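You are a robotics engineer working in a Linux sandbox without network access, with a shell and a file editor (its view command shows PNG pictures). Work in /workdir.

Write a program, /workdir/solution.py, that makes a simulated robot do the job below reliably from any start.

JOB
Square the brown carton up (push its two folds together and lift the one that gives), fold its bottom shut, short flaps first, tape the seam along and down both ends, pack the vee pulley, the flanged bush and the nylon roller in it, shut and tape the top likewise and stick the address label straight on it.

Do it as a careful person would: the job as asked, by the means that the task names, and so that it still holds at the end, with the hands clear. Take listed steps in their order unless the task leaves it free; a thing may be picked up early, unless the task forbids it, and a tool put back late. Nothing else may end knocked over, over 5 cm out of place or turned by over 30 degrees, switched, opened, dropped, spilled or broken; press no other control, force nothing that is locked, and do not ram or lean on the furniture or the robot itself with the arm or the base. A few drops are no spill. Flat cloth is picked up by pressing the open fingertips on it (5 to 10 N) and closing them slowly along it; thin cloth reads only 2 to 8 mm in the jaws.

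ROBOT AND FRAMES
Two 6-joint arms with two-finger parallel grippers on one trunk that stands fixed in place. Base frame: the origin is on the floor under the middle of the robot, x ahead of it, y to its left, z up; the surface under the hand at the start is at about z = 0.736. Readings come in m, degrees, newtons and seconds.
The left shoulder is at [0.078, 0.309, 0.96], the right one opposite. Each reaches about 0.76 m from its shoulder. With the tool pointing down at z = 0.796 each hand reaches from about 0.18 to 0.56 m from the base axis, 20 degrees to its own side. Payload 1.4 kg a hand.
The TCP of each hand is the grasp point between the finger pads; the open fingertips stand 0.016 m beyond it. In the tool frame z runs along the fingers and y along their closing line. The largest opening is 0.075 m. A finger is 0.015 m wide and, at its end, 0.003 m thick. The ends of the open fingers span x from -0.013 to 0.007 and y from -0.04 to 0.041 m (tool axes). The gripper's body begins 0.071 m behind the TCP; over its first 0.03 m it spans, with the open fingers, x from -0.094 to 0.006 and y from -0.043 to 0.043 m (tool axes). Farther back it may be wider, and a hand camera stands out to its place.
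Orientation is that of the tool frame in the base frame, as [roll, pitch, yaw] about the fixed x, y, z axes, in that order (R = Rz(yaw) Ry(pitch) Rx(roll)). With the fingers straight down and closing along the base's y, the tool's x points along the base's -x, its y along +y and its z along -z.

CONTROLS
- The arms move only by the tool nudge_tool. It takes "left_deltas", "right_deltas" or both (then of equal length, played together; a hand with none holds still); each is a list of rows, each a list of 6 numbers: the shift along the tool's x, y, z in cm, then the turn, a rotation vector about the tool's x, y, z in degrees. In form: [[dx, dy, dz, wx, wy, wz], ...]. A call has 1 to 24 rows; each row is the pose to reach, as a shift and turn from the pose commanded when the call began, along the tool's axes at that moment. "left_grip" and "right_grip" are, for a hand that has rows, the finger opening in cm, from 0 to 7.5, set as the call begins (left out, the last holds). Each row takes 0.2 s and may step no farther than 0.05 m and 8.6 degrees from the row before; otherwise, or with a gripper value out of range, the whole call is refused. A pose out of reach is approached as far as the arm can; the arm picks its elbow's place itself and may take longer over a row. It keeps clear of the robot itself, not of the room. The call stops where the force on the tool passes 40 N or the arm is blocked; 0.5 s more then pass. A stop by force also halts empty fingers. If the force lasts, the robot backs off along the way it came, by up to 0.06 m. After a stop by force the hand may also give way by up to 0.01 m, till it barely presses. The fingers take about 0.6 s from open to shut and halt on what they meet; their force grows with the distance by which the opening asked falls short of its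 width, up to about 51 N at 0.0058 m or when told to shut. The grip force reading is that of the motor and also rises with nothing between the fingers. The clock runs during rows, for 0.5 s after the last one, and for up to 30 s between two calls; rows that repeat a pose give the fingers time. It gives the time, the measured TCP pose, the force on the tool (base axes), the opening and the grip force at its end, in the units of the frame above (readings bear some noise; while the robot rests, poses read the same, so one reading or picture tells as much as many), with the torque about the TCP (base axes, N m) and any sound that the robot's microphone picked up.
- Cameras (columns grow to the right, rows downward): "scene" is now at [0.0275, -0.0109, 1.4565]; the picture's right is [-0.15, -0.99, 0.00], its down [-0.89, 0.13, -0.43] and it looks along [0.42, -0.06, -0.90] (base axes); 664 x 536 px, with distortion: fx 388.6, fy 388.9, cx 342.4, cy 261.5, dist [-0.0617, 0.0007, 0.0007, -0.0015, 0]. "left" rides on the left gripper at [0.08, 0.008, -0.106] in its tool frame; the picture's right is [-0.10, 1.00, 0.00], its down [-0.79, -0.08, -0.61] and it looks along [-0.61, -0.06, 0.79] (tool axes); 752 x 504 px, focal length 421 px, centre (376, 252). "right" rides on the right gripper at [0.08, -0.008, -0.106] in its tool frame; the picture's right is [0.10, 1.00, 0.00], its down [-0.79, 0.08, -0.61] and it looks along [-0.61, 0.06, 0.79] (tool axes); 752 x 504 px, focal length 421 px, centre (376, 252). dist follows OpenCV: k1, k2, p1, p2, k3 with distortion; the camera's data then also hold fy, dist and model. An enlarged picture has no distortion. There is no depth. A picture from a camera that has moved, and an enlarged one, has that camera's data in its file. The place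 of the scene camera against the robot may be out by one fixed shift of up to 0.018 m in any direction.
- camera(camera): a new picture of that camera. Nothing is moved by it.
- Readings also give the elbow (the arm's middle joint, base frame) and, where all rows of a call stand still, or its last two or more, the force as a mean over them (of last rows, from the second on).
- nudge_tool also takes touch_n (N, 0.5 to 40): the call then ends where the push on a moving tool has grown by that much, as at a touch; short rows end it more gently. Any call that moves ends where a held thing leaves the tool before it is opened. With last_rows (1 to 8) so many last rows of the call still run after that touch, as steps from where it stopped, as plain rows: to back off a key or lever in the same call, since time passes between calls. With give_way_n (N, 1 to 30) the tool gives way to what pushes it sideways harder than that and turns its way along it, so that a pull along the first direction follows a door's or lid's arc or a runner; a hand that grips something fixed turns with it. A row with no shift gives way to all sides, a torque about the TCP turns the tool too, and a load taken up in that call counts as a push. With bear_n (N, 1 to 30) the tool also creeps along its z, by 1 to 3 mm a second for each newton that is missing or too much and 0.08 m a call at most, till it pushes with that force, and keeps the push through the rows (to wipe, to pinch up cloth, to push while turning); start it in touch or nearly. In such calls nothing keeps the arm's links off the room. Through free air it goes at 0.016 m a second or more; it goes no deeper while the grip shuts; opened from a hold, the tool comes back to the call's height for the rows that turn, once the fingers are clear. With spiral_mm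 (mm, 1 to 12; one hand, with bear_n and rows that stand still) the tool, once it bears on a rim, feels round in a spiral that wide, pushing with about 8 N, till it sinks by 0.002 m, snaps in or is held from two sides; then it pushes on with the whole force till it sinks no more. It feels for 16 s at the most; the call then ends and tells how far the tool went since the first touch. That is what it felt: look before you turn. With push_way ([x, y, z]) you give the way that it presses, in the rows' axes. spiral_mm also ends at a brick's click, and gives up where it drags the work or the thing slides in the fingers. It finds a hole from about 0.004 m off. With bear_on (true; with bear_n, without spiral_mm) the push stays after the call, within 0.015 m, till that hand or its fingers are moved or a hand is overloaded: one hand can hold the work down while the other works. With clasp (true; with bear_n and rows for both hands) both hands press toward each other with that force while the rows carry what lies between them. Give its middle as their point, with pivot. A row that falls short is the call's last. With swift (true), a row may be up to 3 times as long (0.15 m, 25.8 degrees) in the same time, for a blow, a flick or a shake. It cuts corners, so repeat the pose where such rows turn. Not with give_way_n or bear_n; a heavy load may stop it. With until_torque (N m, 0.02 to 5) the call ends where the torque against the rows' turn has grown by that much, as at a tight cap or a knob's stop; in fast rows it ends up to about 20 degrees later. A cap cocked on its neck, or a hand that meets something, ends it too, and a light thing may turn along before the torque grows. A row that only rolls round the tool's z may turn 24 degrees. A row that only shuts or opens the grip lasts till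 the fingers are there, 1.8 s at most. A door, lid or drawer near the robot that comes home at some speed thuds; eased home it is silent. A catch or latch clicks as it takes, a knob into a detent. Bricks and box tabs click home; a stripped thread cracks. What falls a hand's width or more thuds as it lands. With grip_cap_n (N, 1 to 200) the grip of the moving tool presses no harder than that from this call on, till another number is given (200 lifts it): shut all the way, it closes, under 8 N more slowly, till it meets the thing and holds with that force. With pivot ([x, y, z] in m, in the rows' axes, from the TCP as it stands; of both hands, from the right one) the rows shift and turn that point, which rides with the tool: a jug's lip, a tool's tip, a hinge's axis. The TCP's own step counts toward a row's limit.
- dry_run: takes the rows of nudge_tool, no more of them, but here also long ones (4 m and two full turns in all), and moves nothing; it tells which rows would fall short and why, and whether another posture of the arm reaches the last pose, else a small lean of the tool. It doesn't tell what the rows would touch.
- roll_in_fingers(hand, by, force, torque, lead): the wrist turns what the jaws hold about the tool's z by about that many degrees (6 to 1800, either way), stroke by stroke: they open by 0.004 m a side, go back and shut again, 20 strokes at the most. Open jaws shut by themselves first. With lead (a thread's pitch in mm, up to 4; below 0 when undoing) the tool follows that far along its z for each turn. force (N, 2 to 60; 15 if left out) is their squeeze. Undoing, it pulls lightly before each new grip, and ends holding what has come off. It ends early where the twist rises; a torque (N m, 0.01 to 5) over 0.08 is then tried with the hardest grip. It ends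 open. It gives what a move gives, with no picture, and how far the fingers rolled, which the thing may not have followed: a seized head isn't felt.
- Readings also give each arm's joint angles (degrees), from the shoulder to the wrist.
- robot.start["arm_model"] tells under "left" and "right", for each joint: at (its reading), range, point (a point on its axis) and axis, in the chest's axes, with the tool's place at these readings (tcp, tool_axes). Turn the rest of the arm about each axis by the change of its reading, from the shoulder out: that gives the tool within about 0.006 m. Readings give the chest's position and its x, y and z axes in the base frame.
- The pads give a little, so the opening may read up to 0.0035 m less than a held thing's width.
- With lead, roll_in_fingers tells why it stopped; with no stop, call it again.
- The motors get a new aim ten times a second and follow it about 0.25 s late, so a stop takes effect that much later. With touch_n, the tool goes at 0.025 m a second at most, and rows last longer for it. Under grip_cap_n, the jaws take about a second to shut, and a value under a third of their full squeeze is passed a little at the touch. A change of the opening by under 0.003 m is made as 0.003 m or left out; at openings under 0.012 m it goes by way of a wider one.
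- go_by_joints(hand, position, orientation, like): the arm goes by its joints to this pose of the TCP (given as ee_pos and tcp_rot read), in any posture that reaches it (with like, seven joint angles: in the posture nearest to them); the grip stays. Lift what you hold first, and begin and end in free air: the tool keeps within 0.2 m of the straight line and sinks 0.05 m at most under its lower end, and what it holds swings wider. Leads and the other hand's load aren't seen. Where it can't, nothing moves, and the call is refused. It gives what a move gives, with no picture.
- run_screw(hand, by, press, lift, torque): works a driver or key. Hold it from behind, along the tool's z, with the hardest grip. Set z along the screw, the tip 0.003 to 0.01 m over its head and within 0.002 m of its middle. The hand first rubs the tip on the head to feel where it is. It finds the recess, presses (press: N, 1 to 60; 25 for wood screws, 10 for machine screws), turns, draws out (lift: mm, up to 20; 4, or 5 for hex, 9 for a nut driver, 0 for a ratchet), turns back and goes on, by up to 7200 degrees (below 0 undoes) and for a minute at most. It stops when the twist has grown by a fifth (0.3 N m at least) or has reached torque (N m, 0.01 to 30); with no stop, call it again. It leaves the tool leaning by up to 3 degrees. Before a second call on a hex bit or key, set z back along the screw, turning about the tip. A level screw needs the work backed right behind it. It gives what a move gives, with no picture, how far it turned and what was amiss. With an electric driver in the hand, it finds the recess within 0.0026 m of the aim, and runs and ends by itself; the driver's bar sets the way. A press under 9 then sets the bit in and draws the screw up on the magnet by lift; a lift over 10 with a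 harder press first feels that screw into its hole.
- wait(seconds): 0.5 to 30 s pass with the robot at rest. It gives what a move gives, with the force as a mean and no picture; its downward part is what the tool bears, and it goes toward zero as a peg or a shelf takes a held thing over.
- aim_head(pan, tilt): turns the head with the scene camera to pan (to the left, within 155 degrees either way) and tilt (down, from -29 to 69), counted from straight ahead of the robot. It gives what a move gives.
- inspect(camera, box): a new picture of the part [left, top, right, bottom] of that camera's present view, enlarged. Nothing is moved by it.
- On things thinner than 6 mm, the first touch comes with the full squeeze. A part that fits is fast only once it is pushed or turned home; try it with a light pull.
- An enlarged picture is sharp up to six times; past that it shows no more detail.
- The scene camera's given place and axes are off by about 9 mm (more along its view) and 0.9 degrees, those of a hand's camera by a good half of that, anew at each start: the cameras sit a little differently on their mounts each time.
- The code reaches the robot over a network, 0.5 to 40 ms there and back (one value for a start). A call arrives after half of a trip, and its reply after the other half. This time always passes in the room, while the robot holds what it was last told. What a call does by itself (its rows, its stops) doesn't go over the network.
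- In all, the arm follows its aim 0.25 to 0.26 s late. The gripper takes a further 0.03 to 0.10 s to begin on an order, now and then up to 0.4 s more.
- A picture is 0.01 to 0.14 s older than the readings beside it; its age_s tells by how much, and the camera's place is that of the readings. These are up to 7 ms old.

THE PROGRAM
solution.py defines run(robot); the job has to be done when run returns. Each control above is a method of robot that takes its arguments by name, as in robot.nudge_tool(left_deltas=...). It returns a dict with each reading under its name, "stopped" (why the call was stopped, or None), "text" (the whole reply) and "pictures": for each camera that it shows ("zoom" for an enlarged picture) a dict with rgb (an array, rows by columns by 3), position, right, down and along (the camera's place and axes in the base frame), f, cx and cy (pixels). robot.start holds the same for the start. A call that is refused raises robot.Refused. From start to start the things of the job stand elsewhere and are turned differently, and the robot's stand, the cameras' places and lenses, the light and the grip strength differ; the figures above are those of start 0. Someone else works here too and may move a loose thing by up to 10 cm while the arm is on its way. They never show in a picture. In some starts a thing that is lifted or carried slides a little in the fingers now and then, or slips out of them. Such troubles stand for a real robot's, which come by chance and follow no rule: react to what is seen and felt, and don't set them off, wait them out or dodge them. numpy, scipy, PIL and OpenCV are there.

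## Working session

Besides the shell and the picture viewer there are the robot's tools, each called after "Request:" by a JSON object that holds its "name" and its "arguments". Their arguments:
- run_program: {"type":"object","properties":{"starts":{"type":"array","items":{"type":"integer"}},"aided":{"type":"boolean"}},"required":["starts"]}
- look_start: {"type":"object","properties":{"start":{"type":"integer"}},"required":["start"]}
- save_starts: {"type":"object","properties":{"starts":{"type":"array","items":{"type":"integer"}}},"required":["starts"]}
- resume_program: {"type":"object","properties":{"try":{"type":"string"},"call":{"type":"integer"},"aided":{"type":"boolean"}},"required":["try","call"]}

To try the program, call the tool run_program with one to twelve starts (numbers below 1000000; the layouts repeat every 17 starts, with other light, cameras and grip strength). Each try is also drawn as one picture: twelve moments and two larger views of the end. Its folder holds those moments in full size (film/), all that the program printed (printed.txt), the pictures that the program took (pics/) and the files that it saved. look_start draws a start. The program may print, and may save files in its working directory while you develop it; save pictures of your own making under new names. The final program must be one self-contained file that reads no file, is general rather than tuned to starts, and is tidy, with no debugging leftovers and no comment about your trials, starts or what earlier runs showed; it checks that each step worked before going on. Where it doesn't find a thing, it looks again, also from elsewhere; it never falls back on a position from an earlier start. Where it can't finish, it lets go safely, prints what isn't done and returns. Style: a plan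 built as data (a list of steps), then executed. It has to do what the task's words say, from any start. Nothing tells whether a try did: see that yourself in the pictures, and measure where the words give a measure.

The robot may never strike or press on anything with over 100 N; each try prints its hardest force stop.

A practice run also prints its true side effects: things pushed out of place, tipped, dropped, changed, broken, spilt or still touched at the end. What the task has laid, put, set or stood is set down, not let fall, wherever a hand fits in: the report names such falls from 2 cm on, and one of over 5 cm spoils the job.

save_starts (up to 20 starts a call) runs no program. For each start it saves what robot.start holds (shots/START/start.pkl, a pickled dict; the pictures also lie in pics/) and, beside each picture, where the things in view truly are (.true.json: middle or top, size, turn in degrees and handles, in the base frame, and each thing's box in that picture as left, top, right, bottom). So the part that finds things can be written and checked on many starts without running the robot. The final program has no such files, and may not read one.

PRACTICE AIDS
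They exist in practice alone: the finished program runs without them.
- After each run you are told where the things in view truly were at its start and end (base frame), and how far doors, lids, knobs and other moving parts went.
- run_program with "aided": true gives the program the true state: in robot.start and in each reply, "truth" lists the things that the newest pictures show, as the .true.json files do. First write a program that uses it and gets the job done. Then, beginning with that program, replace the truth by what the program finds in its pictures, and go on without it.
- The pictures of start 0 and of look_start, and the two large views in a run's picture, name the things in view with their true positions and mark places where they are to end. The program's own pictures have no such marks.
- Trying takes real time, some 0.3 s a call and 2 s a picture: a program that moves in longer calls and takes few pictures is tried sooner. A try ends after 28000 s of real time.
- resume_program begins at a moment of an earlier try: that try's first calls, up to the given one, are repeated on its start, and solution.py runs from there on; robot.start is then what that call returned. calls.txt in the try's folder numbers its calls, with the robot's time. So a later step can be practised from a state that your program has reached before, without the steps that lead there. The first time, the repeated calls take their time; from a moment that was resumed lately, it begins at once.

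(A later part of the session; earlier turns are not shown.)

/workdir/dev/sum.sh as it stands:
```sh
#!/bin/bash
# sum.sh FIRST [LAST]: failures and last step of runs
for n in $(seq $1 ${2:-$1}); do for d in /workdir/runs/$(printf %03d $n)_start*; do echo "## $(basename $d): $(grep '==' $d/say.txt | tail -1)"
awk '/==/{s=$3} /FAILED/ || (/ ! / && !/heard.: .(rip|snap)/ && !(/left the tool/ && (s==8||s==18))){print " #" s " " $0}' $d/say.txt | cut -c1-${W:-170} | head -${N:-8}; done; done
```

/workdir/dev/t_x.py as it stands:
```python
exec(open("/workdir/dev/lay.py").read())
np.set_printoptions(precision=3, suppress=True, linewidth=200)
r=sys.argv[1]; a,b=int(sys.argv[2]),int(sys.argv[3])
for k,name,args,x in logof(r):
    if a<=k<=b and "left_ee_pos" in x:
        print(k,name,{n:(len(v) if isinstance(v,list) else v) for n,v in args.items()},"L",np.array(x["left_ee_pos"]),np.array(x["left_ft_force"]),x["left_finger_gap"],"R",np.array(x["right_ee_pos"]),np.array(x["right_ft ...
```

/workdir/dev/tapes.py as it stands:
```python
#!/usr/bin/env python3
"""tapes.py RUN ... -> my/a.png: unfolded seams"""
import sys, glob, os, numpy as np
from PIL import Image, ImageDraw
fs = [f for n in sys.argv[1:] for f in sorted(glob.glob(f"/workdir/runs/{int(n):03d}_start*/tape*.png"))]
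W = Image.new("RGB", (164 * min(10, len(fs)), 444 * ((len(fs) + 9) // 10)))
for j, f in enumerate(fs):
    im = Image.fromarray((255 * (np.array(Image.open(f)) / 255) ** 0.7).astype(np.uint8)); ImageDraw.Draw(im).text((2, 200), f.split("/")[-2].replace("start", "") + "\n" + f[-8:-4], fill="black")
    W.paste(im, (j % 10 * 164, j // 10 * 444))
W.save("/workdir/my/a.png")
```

View /workdir/my/a.png

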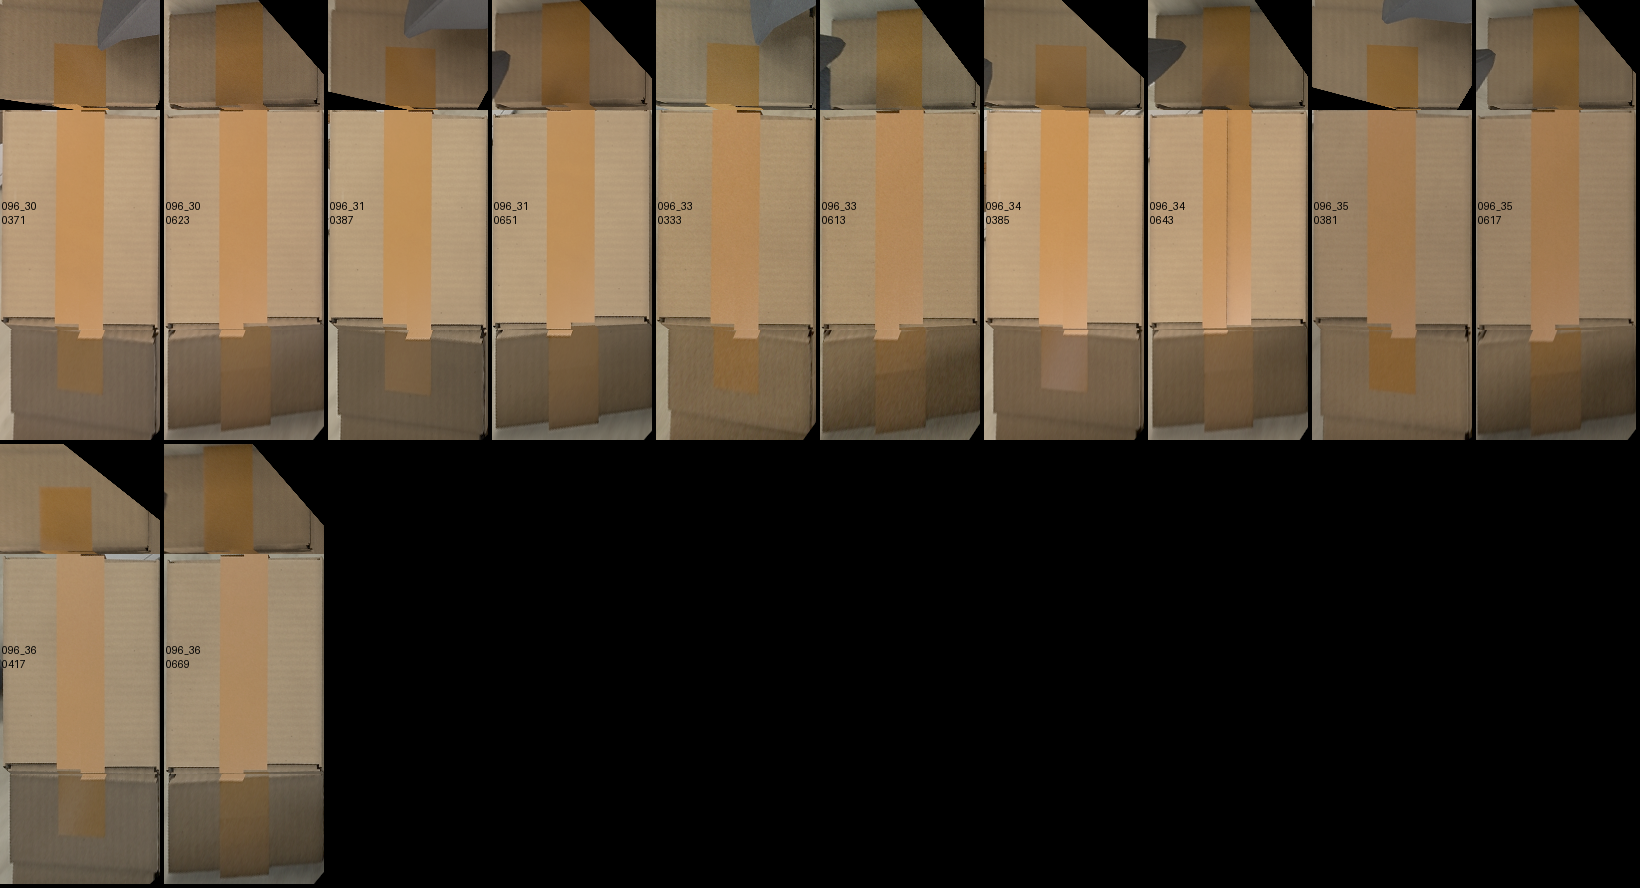

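```bash
cd /workdir && cat src/pack.py; grep -n "" runs/096_start31/say.txt | awk -F: '$1>0' | sed -n '/== 15/,/== 16/p' | cut -c1-260 | head -40; python dev/t_x.py 096_31 440 448
```

```text
# ---------------------------------------------------------------- the parts


def part_goal(part, foot, facing, lean, back=0.0):
    """A hand round a part, facing that azimuth and leaning back by that many degrees."""
    tool = turn(UP, facing) @ frame([sin(lean), 0, -cos(lean)], -EX)
    return Goal(foot + part.hold * UP - back * tool[:, 2], oriented(tool, 0.8), [(EY, UP, 2.0)], local=Part.PADS)


def way_down(job, hand, name, foot, lean):
    """A way for the open hand down onto a part that stands there. The fingers, as they shut, keep well clear of the label."""
    def facing(aside):
        stages, slack = ((min(lean, 25), 0.09), (lean, 0.045), (lean, 0)), [25, 6, 6]
        goals = [part_goal(PARTS[name], foot, azimuth(foot - hand.arm.point[0]) + aside, *stage) for stage in stages]
        bare = job.room(*job.things, sunk=0.02) + [job.things["label"].sheet()]
        job.rig.plan(hand, goals, bare, gap=PARTS[name].width, within=slack, margin=0.015)
        return job.rig.plan(hand, goals, job.room(name, sunk=0.006), gap=OPEN, tips=True, within=slack, margin=0.006)

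    return first_that_works(facing, [(aside,) for aside in sorted(range(-140, 141, 20), key=abs)], f"the {name} is out of reach")


def ease_down(rig, hand, way):
    rig.follow({hand: way[:-1]}, step=0.015)
    rig.follow({hand: way[-1:]}, step=0.007)


def pick(job, hand, name, lean):
    rig, part = job.rig, job.things[name]
    way = way_down(job, hand, name, part.foot, lean)
    job.approach({hand: way}, OPEN)
    off = job.spot_part(name, part.foot, 0.03, hand).foot - part.foot
    if np.linalg.norm(off) > 0.015:
        raise Failed(f"the {name} has been moved")
    way = [hand.arm.beside(q, off / 2) for q in way]
    ease_down(rig, hand, way)
    rig.grip(hand, 0, grip_cap_n=40)
    say("gap", hand.gap)  #D
    if abs(hand.gap - part.width) > 0.005:
        raise Failed(f"the fingers missed the {name}")
    hand.carry(name, [(*Part.PADS, part.radius)])
    hand.lay_down = lambda: put(job, hand, way)
    rig.follow({hand: way[1::-1]}, step=0.02)


def put(job, hand, way):
    """Lower the part along the way, let it go and come back."""
    rig = job.rig
    job.approach({hand: way})
    if hand.gap < 0.01:
        raise Failed(f"the {hand.holds} has slipped out")
    ease_down(rig, hand, way[1:])
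    part_note(job, hand.holds)  #D
    rig.grip(hand, min(OPEN, hand.gap + 0.014))
    part_note(job, hand.holds)  #D
    hand.carry()
    rig.follow({hand: way[-2::-1]}, step=0.02)


def elbow_room(job, points):
    """How far points on the table lie outside the room that the work on the carton takes."""
    goal = job.upright
    room = [ball(goal.centre - 0.12 * UP, 0.23), ball(goal.centre - 0.12 * UP - 0.17 * goal.u, 0.14)]
    if job.carton.skew < 20:
        room += [box(c.centre, c.axes, [0.18, 0, 0.123], 0.06) for c in (dragged(job.carton, job.flat, share) for share in (0, 0.5, 1))]
    return Obstacles(room).gaps(points).min(axis=-1)


def free_spots(job, name):
    """Spots on the table where a part is out of the way and within the left hand's reach, the best first."""
    spots = Chart(job.table, 0.02, (0.6, 0.24), (0.3, 0)).points.reshape(-1, 3)
    others = Obstacles([b for key, thing in job.things.items() if key not in (name, "carton") for b in thing.boxes()])
    reach = np.linalg.norm((spots - job.rig.left.arm.point[0])[:, :2], axis=1)
    inset = np.array([job.inset(spot) for spot in spots])
    clear = [others.gaps(spots + height * UP).min(axis=1) - 0.06 for height in (0.015, Label.HEIGHT)]
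    merit = np.min([elbow_room(job, spots), *clear, 3 * (inset - 0.04), 0.5 - reach, reach - 0.25 - 0.12 * sin(PARTS[name].lean)], axis=0)
    return spots[np.argsort(-np.minimum(merit, 0.005) + 0.02 * inset)[:30]]


def put_aside(job, name):
    """Move a part to a free spot from which it is easily taken again or, if the hand reaches none, a little way into the open."""
    def at_spot(hand, lean, spot):
        way = way_down(job, hand, name, spot, lean)
        way_down(job, job.rig.left, name, spot, PARTS[name].lean)
        return hand, lean, spot, way

    def by_hand(hand, lean, spots):
        way_down(job, hand, name, job.things[name].foot, lean)
        return first_that_works(at_spot, [(hand, lean, spot) for spot in spots], "no free spot")

    nearby = job.things[name].foot + 0.05 * RING[::3]
    nearby = nearby[Obstacles(job.room(name, sunk=1)).gaps(nearby).min(axis=1) > 0.04]
    choices = [(hand, lean, spots) for spots in (free_spots(job, name), nearby) for hand in job.rig.hands for lean in (30, 45, 10, -32)]
    hand, lean, spot, way = first_that_works(by_hand, choices, f"the {name} is out of reach")
    say("aside", name, hand.name, lean, spot)  #D
    pick(job, hand, name, lean)
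    put(job, hand, way)
    job.things[name] = PARTS[name].placed(spot)
    job.park()
    job.see_part(name)


def make_room(job):
    """Move the parts out of the carton's way, the nearest first."""
    for name in sorted(PARTS, key=lambda name: np.linalg.norm(job.things[name].foot - job.rig.left.arm.point[0])):
        job.see_part(name)
        for _ in range(2):
            if elbow_room(job, job.things[name].foot) < -0.01:
                put_aside(job, name)


def packed(job, name):
    """Look for a part, and tell whether it stands in the carton."""
    along, across, _ = (job.see_part(name).foot - job.carton.centre) @ job.carton.axes
    return abs(along) < Carton.LONG / 2 and abs(across) < Carton.SHORT / 2


def pack(job, name, along):
    """Stand a part on the carton's floor, so far along the seam from the middle."""
    hand, carton, part = job.rig.left, carton_ready(job), PARTS[name]
    if not packed(job, name):
        try:
            way_down(job, hand, name, job.things[name].foot, part.lean)
        except Failed:
            put_aside(job, name)
        pick(job, hand, name, part.lean)
        floor = carton.centre - (Carton.TALL / 2 - 0.005) * UP
        stages = [(along - 0.025, 0.2), (along - 0.02, 0.14), (along - 0.008, 0.08), (along, 0.04), (along, 0)]
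        goals = [part_goal(part, floor + at * carton.u + height * UP, azimuth(carton.u), part.lean) for at, height in stages]
        put(job, hand, job.rig.plan(hand, goals, job.room("carton", sunk=0.02), gap=part.width))
        job.things[name] = part.placed(floor + along * carton.u)
        job.park()
        job.see_carton()
        if not packed(job, name):
            raise Failed(f"the {name} is not in the carton")
    del job.things[name]
159:435 == 15 pack the vee pulley t=851
160:437 see carton a=1.00 s=0.95 [ 0.446 -0.078  0.796] az=-41 nz=0 th=90 [  0   0   0 -62] err [-4 -7  0] 0.8 th -2 fl [-1  0 -1 -1]
161:439 see vee pulley a=0.97 s=0.62 [0.408 0.299 0.747] 0 err [ 1 -5] -0.0
162:442 see vee pulley a=0.71 s=0.38 [0.403 0.299 0.747] 0 err [-4 -5] -0.0
163:445 ! nudge_tool stopped=stopped in row 1 (left hand): the force on the tool passed its limit at 40 N (the readings {}
164:446 ! go_by_joints stopped=stopped (left hand): the held thing left the tool; the commanded pose is now the measured  {'stopped (left hand)': 'the held thing left the tool; the commanded pose is now the measured one'}
165:447 at failure [ 0.45  -0.071  0.796] az=-41 nz=0 th=92 [  1   0   1 -60] gaps 53 75 lag [0 0 0] [0 0 0]
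166:448 FAILED an arm was stopped <- pack pick grip play
167:457 see carton a=1.00 s=0.95 [ 0.446 -0.078  0.796] az=-41 nz=0 th=90 [  0   0   0 -62] err [-4 -7  0] 0.8 th -2 fl [-1  0 -1 -1]
168:459 see vee pulley a=0.97 s=0.65 [0.408 0.298 0.747] 0 err [ 1 -4] -0.0
169:463 see vee pulley a=0.71 s=0.38 [0.403 0.297 0.747] 0 err [-4 -5] -0.0
170:466 gap 0.0529
171:470 vee pulley [0.5, -0.122, 0.769] tilt 3 [ 71  -6 -27]
172:471 vee pulley [0.5, -0.122, 0.768] tilt 0 [ 71  -6 -28]
173:476 see carton a=1.00 s=0.95 [ 0.444 -0.076  0.796] az=-41 nz=0 th=90 [  0   0   0 -62] err [-5 -6  0] 0.5 th -2 fl [-1  0 -1 -1]
174:478 see vee pulley a=0.97 s=0.73 [ 0.494 -0.128  0.753] 0 err [-5 -6] 0.0
175:478 == 16 pack the flanged bush t=907
440 nudge_tool {'left_deltas': 7} L [0.365 0.303 0.848] [0.1 0.  1.6] 0.0749 R [ 0.254 -0.531  1.05 ] [ 1.  -1.4  0.3] None
441 wait {'seconds': 0.5} L [0.365 0.303 0.847] [0.2 0.3 0.5] 0.0749 R [ 0.254 -0.531  1.05 ] [ 1.5 -0.9  0.9] None
443 nudge_tool {'left_deltas': 7} L [0.368 0.301 0.792] [ 0.9 -0.6  3.4] 0.0749 R [ 0.254 -0.531  1.05 ] [ 1.1 -0.7  1.2] None
444 nudge_tool {'left_deltas': 7} L [0.399 0.301 0.762] [-1.2  0.8  2.3] 0.0749 R [ 0.254 -0.531  1.05 ] [ 1.4 -1.4  1.5] None
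445 nudge_tool {'grip_cap_n': 40, 'left_deltas': 1, 'left_grip': 0} L [0.401 0.302 0.762] [0.4 0.8 0.8] 0.0533 R [ 0.254 -0.531  1.05 ] [ 0.  -0.7 -0.6] None
446 go_by_joints {'hand': 'left', 'position': 3, 'like': 7, 'orientation': 3} L [0.401 0.302 0.762] [ 0.3 -0.8 -0.1] 0.0529 R [ 0.254 -0.53   1.05 ] [ 0.8 -0.5 -0.4] None
447 go_by_joints {'hand': 'right', 'position': 3, 'like': 7, 'orientation': 3} L [0.401 0.302 0.762] [-0.6  0.2  0.7] 0.0529 R [ 0.254 -0.53   1.05 ] [-0.3 -0.2 -0.8] None
```

Request:
{"name": "run_program", "arguments": {"starts": [37,38,39,40,41,42], "aided": true}}

```text
start 37: the program ran to its end; ended at 1298 s after 655 calls; force stops 0; side effects: none; picture: runs/097_start37/film.png
truly, at the start (base frame, m): brown carton middle [0.385, -0.142, 0.744], turned -52.0 degrees; vee pulley middle [0.491, 0.166, 0.756], turned -12.0 degrees; brown carton inside top [0.352, -0.168, 0.82], turned -52.0 degrees; flanged bush middle [0.367, 0.164, 0.757], turned -21.0 degrees; nylon roller middle [0.445, 0.047, 0.758], turned -92.0 degrees; address label middle [0.592, 0.098, 0.817], turned -95.0 degrees; brown carton left bottom flap middle [0.302, -0.169, 0.75], turned to 0.0 degrees (shut 90.0, open 0.0); brown carton left wall middle [0.367, -0.118, 0.75], turned to 2.0 degrees (shut 90.0, open 0.0); brown carton front bottom flap middle [0.317, -0.195, 0.744], turned to 0.0 degrees (shut 90.0, open 0.0); top nut middle [0.4, 0.504, 0.749], turned 88.0 degrees; brown carton left top flap middle [0.432, -0.068, 0.75], turned to 0.0 degrees (shut 90.0, open 0.0); brown carton front top flap middle [0.454, -0.089, 0.744], turned to 0.0 degrees (shut 90.0, open 0.0); brown carton back bottom flap middle [0.409, -0.314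, 0.753], turned to 0.0 degrees (shut 90.0, open 0.0); brown carton back wall middle [0.477, -0.261, 0.753], turned to 178.0 degrees (shut 90.0, open 0.0); die spring middle [0.504, 0.461, 0.767], turned -92.0 degrees; brown carton back top flap middle [0.546, -0.208, 0.753], turned to 0.0 degrees (shut 90.0, open 0.0)
truly, at the end (base frame, m): brown carton middle [0.399, -0.172, 0.792], turned 137.0 degrees; nylon roller middle [0.414, -0.086, 0.765], turned -99.0 degrees; address label middle [0.471, -0.087, 0.842], turned -132.0 degrees; die spring middle [0.504, 0.461, 0.767], turned -92.0 degrees; punch block middle [0.597, 0.548, 0.756], turned -92.0 degrees; red tape gun middle [0.548, -0.607, 0.771], turned 5.0 degrees
truly, parts that move: brown carton left bottom flap turns from 90 (shut) to 0 (open) degrees: 0 at the start, -6.2 to 156.1 on the way, 89.7 at the end; brown carton left wall turns from 90 (shut) to 0 (open) degrees: 2 at the start, 2 to 135 on the way, 87.5 at the end; brown carton front bottom flap turns from 90 (shut) to 0 (open) degrees: 0 at the start, -0.4 to 90.5 on the way, 90 at the end; brown carton left top flap turns from 90 (shut) to 0 (open) degrees: 0 at the start, -1.5 to 139.8 on the way, 90 at the end; brown carton front top flap turns from 90 (shut) to 0 (open) degrees: 0 at the start, -1.2 to 90.3 on the way, 90.2 at the end; brown carton back bottom flap turns from 90 (shut) to 0 (open) degrees: 0 at the start, -20.5 to 90.5 on the way, 90 at the end; brown carton back wall turns from 90 (shut) to 0 (open) degrees: 178 at the start, 45 to 178 on the way, 92.5 at the end; brown carton back top flap turns from 90 (shut) to 0 (open) degrees: 0 at the start, -1 to 90.3 on the way, 90.3 at the end

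start 38: the program ran to its end; ended at 1628 s after 800 calls; force stops 0; side effects: none; picture: runs/097_start38/film.png
truly, at the start (base frame, m): brown carton middle [0.47, -0.172, 0.744], turned -72.0 degrees; vee pulley middle [0.386, 0.186, 0.757], turned 57.0 degrees; brown carton inside top [0.43, -0.185, 0.821], turned -72.0 degrees; flanged bush middle [0.326, 0.038, 0.758], turned -100.0 degrees; nylon roller middle [0.331, -0.042, 0.759], turned -72.0 degrees; address label middle [0.488, 0.109, 0.818], turned -93.0 degrees; brown carton left bottom flap middle [0.383, -0.168, 0.751], turned to 0.0 degrees (shut 90.0, open 0.0); brown carton front bottom flap middle [0.388, -0.198, 0.744], turned to 0.0 degrees (shut 90.0, open 0.0); brown carton back bottom flap middle [0.433, -0.341, 0.753], turned to 0.0 degrees (shut 90.0, open 0.0); brown carton left wall middle [0.461, -0.143, 0.751], turned to 2.0 degrees (shut 90.0, open 0.0); brown carton back wall middle [0.516, -0.315, 0.753], turned to 178.0 degrees (shut 90.0, open 0.0); brown carton left top flap middle [0.54, -0.118, 0.751], turned to 0.0 degrees (shut 90.0, open 0.0); brown carton front top flap middle [0.553, -0.146, 0.744], turned to 0.0 degrees (shut 90.0, open 0.0); brown carton back top flap middle [0.598, -0.289, 0.753], turned to 0.0 degrees (shut 90.0, open 0.0); label feeder middle [0.521, 0.107, 0.78], turned -93.0 degrees
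truly, at the end (base frame, m): brown carton middle [0.355, -0.21, 0.792], turned 135.0 degrees; nylon roller middle [0.374, -0.126, 0.766], turned -59.0 degrees; address label middle [0.435, -0.13, 0.843], turned -136.0 degrees; red tape gun middle [0.511, -0.628, 0.772], turned 5.0 degrees; brown carton front top flap middle [0.382, -0.183, 0.841], turned to 90.2 degrees (shut 90.0, open 0.0)
truly, parts that move: brown carton left bottom flap turns from 90 (shut) to 0 (open) degrees: 0 at the start, -4.4 to 159.5 on the way, 89.7 at the end; brown carton front bottom flap turns from 90 (shut) to 0 (open) degrees: 0 at the start, -0.1 to 90.7 on the way, 90 at the end; brown carton back bottom flap turns from 90 (shut) to 0 (open) degrees: 0 at the start, -18.9 to 90.6 on the way, 90 at the end; brown carton left wall turns from 90 (shut) to 0 (open) degrees: 2 at the start, 2 to 135 on the way, 88.3 at the end; brown carton back wall turns from 90 (shut) to 0 (open) degrees: 178 at the start, 45 to 178 on the way, 91.7 at the end; brown carton left top flap turns from 90 (shut) to 0 (open) degrees: 0 at the start, -2.3 to 139.8 on the way, 90 at the end; brown carton front top flap turns from 90 (shut) to 0 (open) degrees: 0 at the start, -2.7 to 90.3 on the way, 90.2 at the end; brown carton back top flap turns from 90 (shut) to 0 (open) degrees: 0 at the start, -0.3 to 90.3 on the way, 90.3 at the end

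start 39: the program ran to its end; ended at 1361 s after 710 calls; force stops 0; side effects: none; picture: runs/097_start39/film.png
truly, at the start (base frame, m): brown carton middle [0.365, -0.149, 0.748], turned -80.0 degrees; vee pulley middle [0.61, -0.086, 0.76], turned -20.0 degrees; brown carton inside top [0.324, -0.156, 0.825], turned -80.0 degrees; flanged bush middle [0.465, 0.014, 0.761], turned 117.0 degrees; nylon roller middle [0.327, 0.071, 0.762], turned 84.0 degrees; address label middle [0.592, 0.102, 0.821], turned -99.0 degrees; top nut middle [0.354, 0.498, 0.753], turned 96.0 degrees; brown carton left bottom flap middle [0.279, -0.133, 0.755], turned to 0.0 degrees (shut 90.0, open 0.0); brown carton front bottom flap middle [0.28, -0.164, 0.748], turned to 0.0 degrees (shut 90.0, open 0.0); brown carton left wall middle [0.36, -0.119, 0.755], turned to 2.0 degrees (shut 90.0, open 0.0); die spring middle [0.463, 0.469, 0.771], turned -84.0 degrees; brown carton back bottom flap middle [0.306, -0.311, 0.757], turned to 0.0 degrees (shut 90.0, open 0.0); brown carton back wall middle [0.391, -0.296, 0.757], turned to 178.0 degrees (shut 90.0, open 0.0); brown carton left top flap middle [0.441, -0.105, 0.755], turned to 0.0 degrees (shut 90.0, open 0.0); brown carton front top flap middle [0.45, -0.133, 0.748], turned to 0.0 degrees (shut 90.0, open 0.0); backing plate middle [0.441, 0.587, 0.756], turned -87.0 degrees
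truly, at the end (base frame, m): brown carton middle [0.392, -0.126, 0.796], turned 139.0 degrees; nylon roller middle [0.403, -0.04, 0.769], turned 79.0 degrees; address label middle [0.462, -0.04, 0.846], turned -130.0 degrees; top nut middle [0.354, 0.498, 0.753], turned 96.0 degrees; die spring middle [0.463, 0.469, 0.771], turned -84.0 degrees; backing plate middle [0.441, 0.587, 0.756], turned -87.0 degrees; headed punch middle [0.546, 0.543, 0.784], turned -84.0 degrees; headed punch middle [0.54, 0.593, 0.784], turned -84.0 degrees; punch block middle [0.543, 0.568, 0.76], turned -84.0 degrees; red tape gun middle [0.542, -0.518, 0.775], turned 34.0 degrees
truly, parts that move: brown carton left bottom flap turns from 90 (shut) to 0 (open) degrees: 0 at the start, -7.9 to 157.7 on the way, 89.7 at the end; brown carton front bottom flap turns from 90 (shut) to 0 (open) degrees: 0 at the start, -0.5 to 90.4 on the way, 90 at the end; brown carton left wall turns from 90 (shut) to 0 (open) degrees: 2 at the start, 2 to 135 on the way, 87.5 at the end; brown carton back bottom flap turns from 90 (shut) to 0 (open) degrees: 0 at the start, -20.4 to 90.5 on the way, 90 at the end; brown carton back wall turns from 90 (shut) to 0 (open) degrees: 178 at the start, 45 to 178 on the way, 92.5 at the end; brown carton left top flap turns from 90 (shut) to 0 (open) degrees: 0 at the start, -1 to 139.8 on the way, 90 at the end; brown carton front top flap turns from 90 (shut) to 0 (open) degrees: 0 at the start, -1.1 to 90.3 on the way, 90.2 at the end; brown carton back top flap turns from 90 (shut) to 0 (open) degrees: 0 at the start, -1 to 90.3 on the way, 90.3 at the end

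start 40: the program ran to its end; ended at 1388 s after 685 calls; force stops 0; side effects: none; picture: runs/097_start40/film.png
truly, at the start (base frame, m): brown carton middle [0.444, -0.187, 0.732], turned -96.0 degrees; vee pulley middle [0.332, 0.139, 0.744], turned -128.0 degrees; brown carton inside top [0.403, -0.182, 0.808], turned -96.0 degrees; flanged bush middle [0.434, 0.184, 0.745], turned 146.0 degrees; nylon roller middle [0.451, 0.069, 0.746], turned -34.0 degrees; address label middle [0.555, 0.074, 0.805], turned -75.0 degrees; brown carton left bottom flap middle [0.366, -0.148, 0.738], turned to 0.0 degrees (shut 90.0, open 0.0); brown carton front bottom flap middle [0.359, -0.178, 0.732], turned to 0.0 degrees (shut 90.0, open 0.0); brown carton left wall middle [0.448, -0.157, 0.738], turned to 2.0 degrees (shut 90.0, open 0.0); brown carton back bottom flap middle [0.343, -0.327, 0.741], turned to 0.0 degrees (shut 90.0, open 0.0); brown carton back wall middle [0.429, -0.336, 0.741], turned to 178.0 degrees (shut 90.0, open 0.0); brown carton left top flap middle [0.53, -0.165, 0.738], turned to 0.0 degrees (shut 90.0, open 0.0); brown carton front top flap middle [0.53, -0.196, 0.732], turned to 0.0 degrees (shut 90.0, open 0.0); top nut middle [0.378, 0.557, 0.737], turned 94.0 degrees; brown carton back top flap middle [0.515, -0.345, 0.741], turned to 0.0 degrees (shut 90.0, open 0.0); die spring middle [0.485, 0.524, 0.755], turned -86.0 degrees
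truly, at the end (base frame, m): brown carton middle [0.355, -0.253, 0.78], turned 137.0 degrees; nylon roller middle [0.37, -0.169, 0.753], turned -32.0 degrees; address label middle [0.43, -0.168, 0.83], turned -131.0 degrees; brown carton front top flap middle [0.382, -0.225, 0.828], turned to 90.2 degrees (shut 90.0, open 0.0); brown carton left top flap middle [0.455, -0.243, 0.824], turned to 89.9 degrees (shut 90.0, open 0.0); brown carton left wall middle [0.484, -0.268, 0.78], turned to 87.6 degrees (shut 90.0, open 0.0); brown carton right top flap middle [0.357, -0.147, 0.824], turned to 89.9 degrees (shut 90.0, open 0.0); brown carton back top flap middle [0.43, -0.165, 0.828], turned to 89.6 degrees (shut 90.0, open 0.0)
truly, parts that move: brown carton left bottom flap turns from 90 (shut) to 0 (open) degrees: 0 at the start, -5.1 to 156.1 on the way, 89.7 at the end; brown carton front bottom flap turns from 90 (shut) to 0 (open) degrees: 0 at the start, -0.5 to 90.5 on the way, 90 at the end; brown carton left wall turns from 90 (shut) to 0 (open) degrees: 2 at the start, 2 to 135 on the way, 87.6 at the end; brown carton back bottom flap turns from 90 (shut) to 0 (open) degrees: 0 at the start, -19.3 to 90.5 on the way, 90 at the end; brown carton back wall turns from 90 (shut) to 0 (open) degrees: 178 at the start, 45 to 178 on the way, 92.4 at the end; brown carton left top flap turns from 90 (shut) to 0 (open) degrees: 0 at the start, -1.2 to 139.8 on the way, 89.9 at the end; brown carton front top flap turns from 90 (shut) to 0 (open) degrees: 0 at the start, -1.5 to 90.4 on the way, 90.2 at the end; brown carton back top flap turns from 90 (shut) to 0 (open) degrees: 0 at the start, -1.2 to 89.6 on the way, 89.6 at the end

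start 41: the program ran to its end; ended at 1294 s after 664 calls; force stops 0; side effects: none; picture: runs/097_start41/film.png
truly, at the start (base frame, m): brown carton middle [0.546, -0.172, 0.746], turned -127.0 degrees; vee pulley middle [0.346, 0.145, 0.758], turned -86.0 degrees; brown carton inside top [0.512, -0.147, 0.823], turned -127.0 degrees; flanged bush middle [0.533, 0.226, 0.759], turned 23.0 degrees; nylon roller middle [0.35, 0.004, 0.76], turned 23.0 degrees; address label middle [0.595, 0.102, 0.819], turned -92.0 degrees; top nut middle [0.434, 0.527, 0.751], turned 88.0 degrees; brown carton back bottom flap middle [0.387, -0.241, 0.755], turned to 0.0 degrees (shut 90.0, open 0.0); brown carton front bottom flap middle [0.477, -0.121, 0.746], turned to 0.0 degrees (shut 90.0, open 0.0); brown carton left bottom flap middle [0.498, -0.099, 0.753], turned to 0.0 degrees (shut 90.0, open 0.0); die spring middle [0.538, 0.484, 0.769], turned -92.0 degrees; brown carton back wall middle [0.457, -0.292, 0.755], turned to 178.0 degrees (shut 90.0, open 0.0); strip guide middle [0.414, 0.683, 0.75], turned -86.0 degrees; brown carton left wall middle [0.564, -0.148, 0.753], turned to 2.0 degrees (shut 90.0, open 0.0); backing plate middle [0.532, 0.604, 0.754], turned -95.0 degrees; brown carton back top flap middle [0.526, -0.344, 0.755], turned to 0.0 degrees (shut 90.0, open 0.0)
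truly, at the end (base frame, m): brown carton middle [0.383, -0.138, 0.794], turned 138.0 degrees; nylon roller middle [0.398, -0.054, 0.767], turned 3.0 degrees; address label middle [0.458, -0.053, 0.844], turned -133.0 degrees; red tape gun middle [0.479, -0.565, 0.773], turned 7.0 degrees
truly, parts that move: brown carton back bottom flap turns from 90 (shut) to 0 (open) degrees: 0 at the start, -19.8 to 90.4 on the way, 90 at the end; brown carton front bottom flap turns from 90 (shut) to 0 (open) degrees: 0 at the start, -0.8 to 90.5 on the way, 90 at the end; brown carton left bottom flap turns from 90 (shut) to 0 (open) degrees: 0 at the start, -5.8 to 156.7 on the way, 89.7 at the end; brown carton back wall turns from 90 (shut) to 0 (open) degrees: 178 at the start, 45 to 178 on the way, 92.5 at the end; brown carton left wall turns from 90 (shut) to 0 (open) degrees: 2 at the start, 2 to 135 on the way, 87.5 at the end; brown carton back top flap turns from 90 (shut) to 0 (open) degrees: 0 at the start, -2.3 to 90.3 on the way, 90.3 at the end; brown carton left top flap turns from 90 (shut) to 0 (open) degrees: 0 at the start, -0.9 to 139.8 on the way, 90 at the end; brown carton front top flap turns from 90 (shut) to 0 (open) degrees: 0 at the start, -1.5 to 90.3 on the way, 90.2 at the end

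start 42: the program ran to its end; ended at 1393 s after 700 calls; force stops 0; side effects: none; picture: runs/097_start42/film.png
truly, at the start (base frame, m): brown carton middle [0.426, -0.151, 0.733], turned -70.0 degrees; vee pulley middle [0.6, -0.032, 0.745], turned -5.0 degrees; brown carton inside top [0.386, -0.166, 0.81], turned -70.0 degrees; flanged bush middle [0.339, 0.172, 0.746], turned -66.0 degrees; nylon roller middle [0.383, 0.05, 0.747], turned 35.0 degrees; address label middle [0.515, 0.105, 0.806], turned -89.0 degrees; brown carton left bottom flap middle [0.338, -0.151, 0.739], turned to 0.0 degrees (shut 90.0, open 0.0); brown carton front bottom flap middle [0.344, -0.181, 0.733], turned to 0.0 degrees (shut 90.0, open 0.0); brown carton left wall middle [0.415, -0.123, 0.739], turned to 2.0 degrees (shut 90.0, open 0.0); brown carton back bottom flap middle [0.395, -0.322, 0.742], turned to 0.0 degrees (shut 90.0, open 0.0); brown carton left top flap middle [0.493, -0.095, 0.739], turned to 0.0 degrees (shut 90.0, open 0.0); brown carton front top flap middle [0.507, -0.122, 0.733], turned to 0.0 degrees (shut 90.0, open 0.0); brown carton back wall middle [0.476, -0.292, 0.742], turned to 178.0 degrees (shut 90.0, open 0.0); label feeder middle [0.548, 0.106, 0.769], turned -89.0 degrees; brown carton back top flap middle [0.558, -0.263, 0.742], turned to 0.0 degrees (shut 90.0, open 0.0); red tape gun middle [0.439, -0.491, 0.76], turned 14.0 degrees
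truly, at the end (base frame, m): brown carton middle [0.371, -0.2, 0.781], turned 139.0 degrees; nylon roller middle [0.382, -0.112, 0.754], turned 109.0 degrees; address label middle [0.439, -0.114, 0.831], turned -132.0 degrees; red tape gun middle [0.438, -0.494, 0.76], turned 12.0 degrees; brown carton front top flap middle [0.397, -0.171, 0.829], turned to 90.2 degrees (shut 90.0, open 0.0)
truly, parts that move: brown carton left bottom flap turns from 90 (shut) to 0 (open) degrees: 0 at the start, -5.5 to 156.3 on the way, 89.7 at the end; brown carton front bottom flap turns from 90 (shut) to 0 (open) degrees: 0 at the start, -0.1 to 90.5 on the way, 90 at the end; brown carton left wall turns from 90 (shut) to 0 (open) degrees: 2 at the start, 2 to 135 on the way, 87.6 at the end; brown carton back bottom flap turns from 90 (shut) to 0 (open) degrees: 0 at the start, -19.1 to 90.5 on the way, 90 at the end; brown carton left top flap turns from 90 (shut) to 0 (open) degrees: 0 at the start, -1 to 139.8 on the way, 90 at the end; brown carton front top flap turns from 90 (shut) to 0 (open) degrees: 0 at the start, -1.1 to 90.3 on the way, 90.2 at the end; brown carton back wall turns from 90 (shut) to 0 (open) degrees: 178 at the start, 45 to 178 on the way, 92.4 at the end; brown carton back top flap turns from 90 (shut) to 0 (open) degrees: 0 at the start, -2 to 90.3 on the way, 90.3 at the end
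```

```bash
cd /workdir && N=8 W=170 dev/sum.sh 97; python dev/tapes.py 97 >/dev/null 2>&1
```

```text
## 097_start37: 653 == 25 end t=1295
 #16 416 FAILED the fingers missed the flanged bush <- pack pick
## 097_start38: 798 == 25 end t=1625
 #14 461 FAILED the flap does not stay open <- spread_flap
 #21 664 FAILED the gun has slipped in the fingers <- tape_seam run_gun
## 097_start39: 708 == 25 end t=1358
 #17 467 ! nudge_tool stopped=stopped in row 4 (left hand): the held thing left the tool; the commanded pose is now the  {}
 #17 470 FAILED an arm was stopped <- pack pick follow play
 #21 586 ! nudge_tool stopped=stopped in row 5 (right hand): the held thing left the tool; the commanded pose is now the {}
 #21 589 FAILED an arm was stopped <- tape_seam run_gun follow play
## 097_start40: 683 == 25 end t=1386
 #2 125 FAILED the fingers missed the nylon roller <- make_room put_aside pick
## 097_start41: 662 == 25 end t=1291
 #17 452 ! nudge_tool stopped=stopped in row 6 (left hand): the held thing left the tool; the commanded pose is now the  {}
 #17 455 FAILED an arm was stopped <- pack pick follow play
## 097_start42: 698 == 25 end t=1390
 #17 455 FAILED the fingers missed the nylon roller <- pack pick
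```

View /workdir/my/a.png

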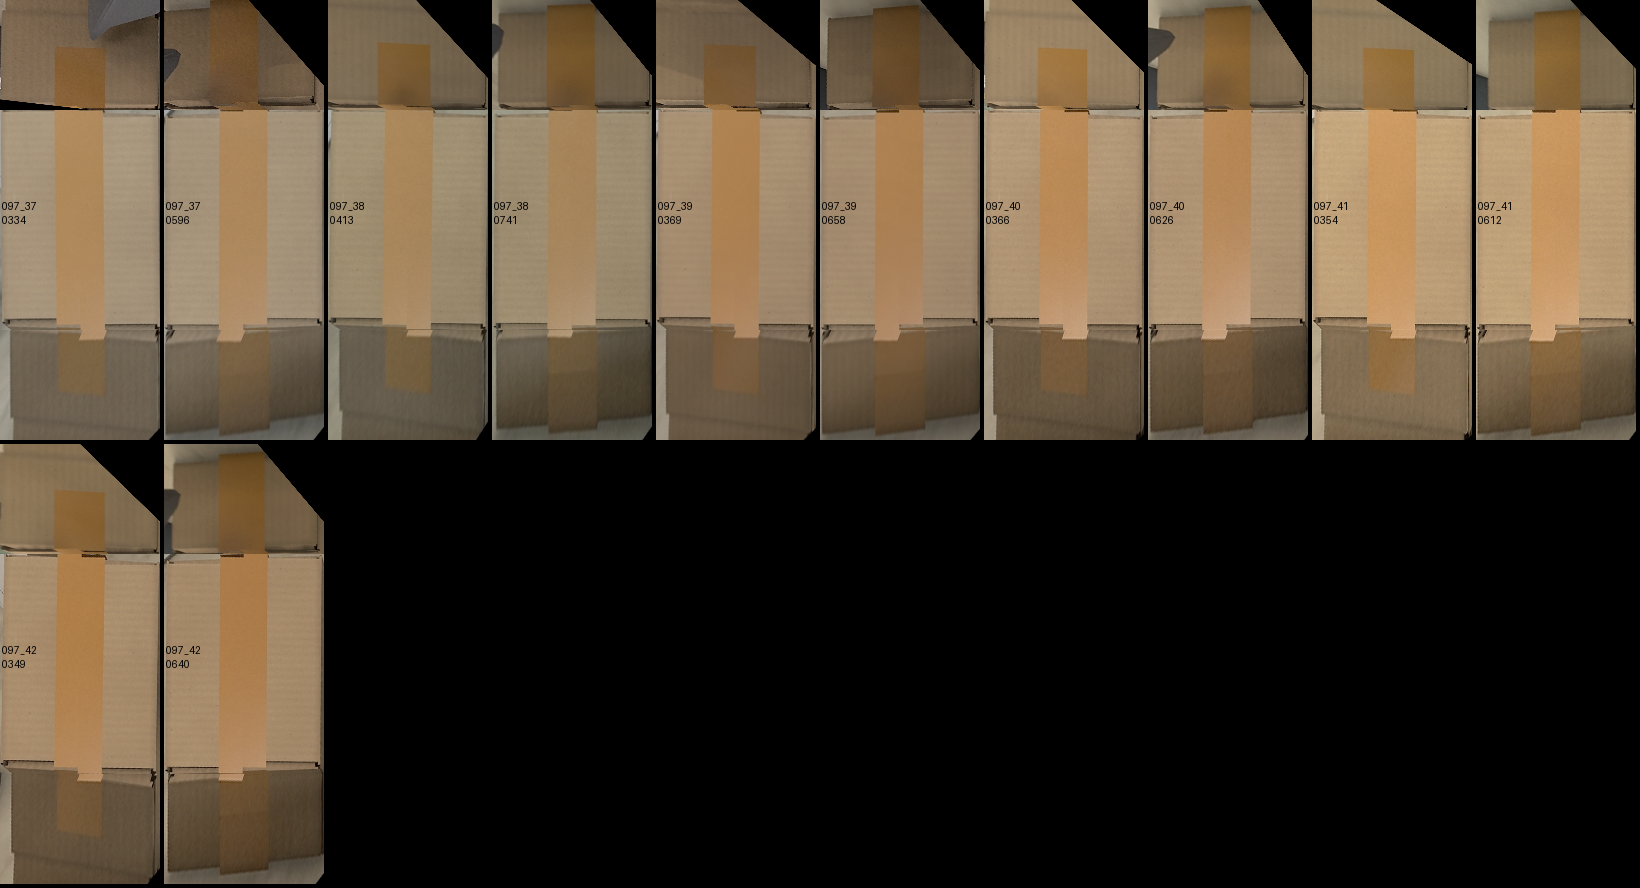

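```bash
cd /workdir && cat src/label.py src/turn.py
```

```text
# ---------------------------------------------------------------- the label

PEEL = (-0.05, 0.015), (0, 0), (-0.01, 0.02), (-0.03, 0.05), (-0.05, 0.11)
LAY = (0, 0.11), (0.02, 0.06), (0.008, 0.035), (0.002, 0.012), (0.002, 0.018), (-0.03, 0.018), (-0.06, 0.06)


def label_way(job, label, aside, tilt, stages, gap, room):
    """The left hand's way at a label's near edge, with one finger above the other.

    The fingers point `aside` of the label's length and down by `tilt`. Each stage is a shift along the label and a height.
    """
    along, ahead = label.axes[:, 0], turn(UP, aside) @ label.axes[:, 0]
    edge, tool = label.at([-Label.LENGTH / 2, 0, Label.HEIGHT]), frame(ahead * cos(tilt) - UP * sin(tilt), cross(UP, ahead))
    goals = [Goal(edge + forward * along + height * UP, oriented(tool, 1.0), local=TCP) for forward, height in stages]
    return job.rig.plan(job.rig.left, goals, room, gap=gap, within=[15, 3, 6, 8] + [15] * (len(stages) - 4), margin=0.012)


def label_on(carton):
    """The label as it is to lie: along the seam, on the middle of a long flap."""
    return Label(carton.rim + 0.035 * carton.w + (Carton.BOARD / 2 - Label.HEIGHT) * UP, carton.axes)


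def peel_way(job, carton):
    """How far aside the fingers are to point and their way to peel the label off, with the carton standing as given."""
    def ways(aside):
        label_way(job, label_on(carton), aside, 30, LAY, 0, job.room("carton"))
        return aside, label_way(job, job.things["label"], aside, 15, PEEL, 0.03, job.room("label", "carton") + wide)

    wide = [box(*panel[:3], 0.013) for panel in carton.boxes()]
    return first_that_works(ways, [(0,), (-15,), (15,), (-30,), (30,)], "the label is out of reach")


def clear_feeder(job):
    """Move the carton, if it keeps the hand from the label."""
    def shifted(*shift):
        peel_way(job, job.carton.moved([*shift, 0]))
        return np.array([*shift, 0])

    job.park()
    job.see_carton()
    job.see_label()
    shift = first_that_works(shifted, [(-0.005 * k, -0.03 * k) for k in range(6)], "the label is out of reach")
    say("label shift", shift)  #D
    if shift.any():
        clasp(job, job.carton.centre + shift - 0.015 * EY, seam_of(job.carton))


def take_label(job, way):
    rig, left = job.rig, job.rig.left
    job.approach({left: way}, 0.03)
    rig.follow({left: way[1:2]}, step=0.01)
    rig.grip(left, 0, grip_cap_n=200)
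    rig.follow({left: way[2:]}, step=0.007)
    down = left.arm.fk(left.q)[1].T @ -UP
    left.carry(None, [(*(0.04 * EZ + 0.005 * down), 0.04), (*(0.075 * EZ + 0.02 * down), 0.04)])


def check_label_held(job):
    """Look for the white of the label before the left hand's fingers."""
    ahead = job.rig.left.place(0.06 * EZ) - 0.012 * UP
    view, colours, _ = job.eyes.sight(ahead, 0.3)
    say("label held", colours.white[view.behind([ball(ahead, 0.04)])].mean())  #D
    if colours.white[view.behind([ball(ahead, 0.04)])].mean() < 0.04:
        raise Failed("the label is not in the fingers")


def stick_label(job):
    """Lay the label on the carton and dab it down with the other hand."""
    clear_feeder(job)
    aside, peel = peel_way(job, job.carton)
    say("aside", aside)  #D
    take_label(job, peel)
    rig, (left, right), carton = job.rig, job.rig.hands, job.see_carton()
    stuck = label_on(carton)
    way = label_way(job, stuck, aside, 30, LAY, 0, job.room("carton"))
    spots = [(0.025, 0)] + [(along, across) for along in (0, -0.035, 0.035) for across in (-0.015, 0.015)]
    goals = [fingertip(stuck.at([*spot, Label.HEIGHT + height]), carton.w, 20, -carton.w, -press * UP, 0.4)
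             for spot in spots for height, press in ((0.03, 0), (0.002, 0), (0.002, 4), (0.002, 0), (0.03, 0))]
    dabs = rig.plan(right, goals, job.room("carton"), gap=0)
    job.approach({left: way})
    check_label_held(job)
    rig.follow({left: way[1:4]}, step=0.008)
    left.carry()
    st(job, "laid", True, 0.3)  #D
    job.approach({right: dabs}, 0)
    rig.follow({right: dabs[1:3]}, step=0.012)
    rig.follow({left: way[4:5]}, grips={left: 0.013}, rest=2)
    rig.follow({left: way[5:]}, step=0.007)
    job.park(left)
    rig.follow({right: dabs[3:]}, step=0.012)


def check_label(job):
    job.park()
    wanted = label_on(job.see_carton())
    view, colours, arms = job.eyes.sight(job.carton.rim, 0.3)
    fit = Fit(view, solid(colours.white), ~arms)
    label = fit.best(wanted.moved, [0.01, 0.01, 5])
    label_note(job); say("seen", np.round(fit.agreement(label), 2), np.round(apart((label.foot, label.axes), (wanted.foot, wanted.axes)), 3))  #D
    if fit.agreement(label)[0] < 0.6 or apart((label.foot, label.axes), (wanted.foot, wanted.axes))[1] > 8:
        raise Failed("the label does not lie straight on the carton")
# ---------------------------------------------------------------- moving the whole carton


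def seam_of(carton):
    """The azimuth along the carton's long walls, however it is rolled."""
    return azimuth(cross(carton.w, UP))


def carried(job, carton, place, seam, roll, share=1.0, clear=0.0):
    """The carton on its way to a place and heading, while it rolls away from the robot by so many degrees."""
    axes = turn(UP, share * wrap(seam - seam_of(carton))) @ turn(carton.w, share * roll) @ carton.axes
    return carton.but(centre=carton.centre + share * (place - carton.centre), axes=axes).resting(job.table + clear)


def clasp_ways(job, carton, place, seam, roll):
    """Ways for both hands to clasp the carton by its long walls, at spots from which it hangs as it is to end, to carry it and let it go."""
    upward = (-heading(seam_of(carton)) if roll else UP) @ carton.axes
    spot = upward * [0.042, 0, 0.034 if roll else 0.02] + 0.003 * abs(upward[0]) * EZ
    pitches, lift = ((20, 95), 0.025) if roll else ((65, 65), 0.012)

    def at(hand, share, clear, squeeze, out=0.0):
        moved, pitch = carried(job, carton, place, seam, roll, share, clear), np.interp(share, [0, 1], pitches)
        ahead, inward = heading(seam_of(moved)) * cos(pitch) - UP * sin(pitch), -hand.side * moved.w
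        tool = frame(ahead * cos(38) + inward * sin(38), cross(moved.w, ahead))
        return Goal(moved.centre + moved.axes @ spot - (Carton.SHORT / 2 + 0.003 + out) * inward, oriented(tool, 0.3), force=squeeze * inward)

    stages = [(0, 0, 0, 0.035), (0, 0, 0), (0, 0, 7)] + [(share, lift, 7) for share in np.linspace(0, 1, 5)]
    stages += [(1, -0.004, 7), (1, 0, 0), (1, 0.005, 0, 0.035)]
    slack = [15 if roll else 30] * 4 + [30] * 7
    return {h: job.rig.plan(h, [at(h, *stage) for stage in stages], job.room("carton"), gap=0, within=slack, margin=0.016) for h in job.rig.hands}


def clasp(job, place, seam, roll=0):
    rig, carton = job.rig, job.carton
    ways = clasp_ways(job, carton, place, seam, roll)
    job.approach(ways, 0)
    rig.follow(legs(ways, 1, 3), step=0.01)
    st(job, "clasped")  #D
    rig.follow(legs(ways, 3, 9), step=0.015, swing=4)
    st(job, "down", True)  #D
    rig.follow(legs(ways, 9), step=0.01)
    job.carton = carried(job, carton, place, seam, roll)
    job.park()
    return see_rolled(job) if roll else job.see_carton(job.carton, carton)


def carton_ready(job, suits=lambda carton: True):
    """Look at the carton and, if it has strayed or does not suit, put it at the work place, turned until it suits with room to spare."""
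    goal = next(turned for turned in (job.upright.moved([0, 0, -angle]) for angle in range(90)) if suits(turned.moved([-0.01, 0, 0])))
    job.park()
    carton = job.see_carton()
    strayed = max(np.linalg.norm((carton.centre - goal.centre)[:2]) / 0.025, abs(wrap(seam_of(carton) - seam_of(goal))) / 9)
    if strayed > (0.4 if job.retrying else 1) or not suits(carton):
        clasp(job, goal.centre, seam_of(goal))
    return job.carton


def see_rolled(job):
    """Find the carton that is being turned over. Its outline is much the same however it is rolled, so the tape has to tell."""
    ends = [(end * Carton.LONG / 2, -depth) for end in (-1, 1) for depth in np.r_[0.01:0.051:0.01, 0.08:0.161:0.02]]
    line = np.array(ends + [(along, 0) for along in np.linspace(-0.09, 0.09, 8)])

    def likeness(carton, view, colours):
        sights = (view.place - carton.rim) @ carton.axes[:, ::2] - line
        seen = np.where(line[:, 1] < 0, sights[:, 0] * line[:, 0], sights[:, 1]) > 0
        tape, due = tape_at(carton, view, colours, line[seen]), line[seen, 1] > -0.06
        say("likeness", brief(carton), tape.astype(int), due.astype(int))  #D
        return tape[due].mean() - tape[~due].mean()

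    carton = job.carton.but(skew=90.0)
    roll = np.degrees(np.arccos(np.clip(carton.n[2], -1, 1)))
    return job.see_carton(*(carried(job, carton, carton.centre, seam_of(carton), angle - roll) for angle in (0, 90, 180)), judge=likeness)


def turning_place(job):
    """A place and heading at which both hands have room to roll the carton."""
    def tried(place, seam):
        standing = carried(job, job.carton, place, seam, 0)
        feet = np.vstack(standing.hulls())
        if min(map(job.inset, feet)) < 0.005 or Obstacles(job.room("carton", sunk=1)).gaps(feet).min() < 0.025:
            raise Failed("no room")
        clasp_ways(job, standing, place, seam, 90)
        return place, seam

    shifts = sorted((np.array([x, y, 0]) for x in (0, 0.025, 0.05, -0.025) for y in (0, -0.03, 0.03, -0.06)), key=np.linalg.norm)
    return first_that_works(tried, [(job.upright.centre + shift, seam) for shift in shifts for seam in (-20, -8)], "there is no room to turn the carton")


def tip_over(job, facing):
    """Roll the carton a quarter turn, after which its taped end faces sideways (0) or down (-1)."""
    job.park()
    if see_rolled(job).n[2] > facing + 0.5:
        end = (job.upright.centre, seam_of(job.upright)) if facing else turning_place(job)
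        try:
            clasp_ways(job, job.carton, *end, 90)
        except Failed:
            clasp(job, *turning_place(job))
        clasp(job, *end, 90)
    if job.carton.n[2] > facing + 0.5:
        raise Failed("the carton has not tipped")
    if facing:
        job.carton = job.carton.other_end()
```

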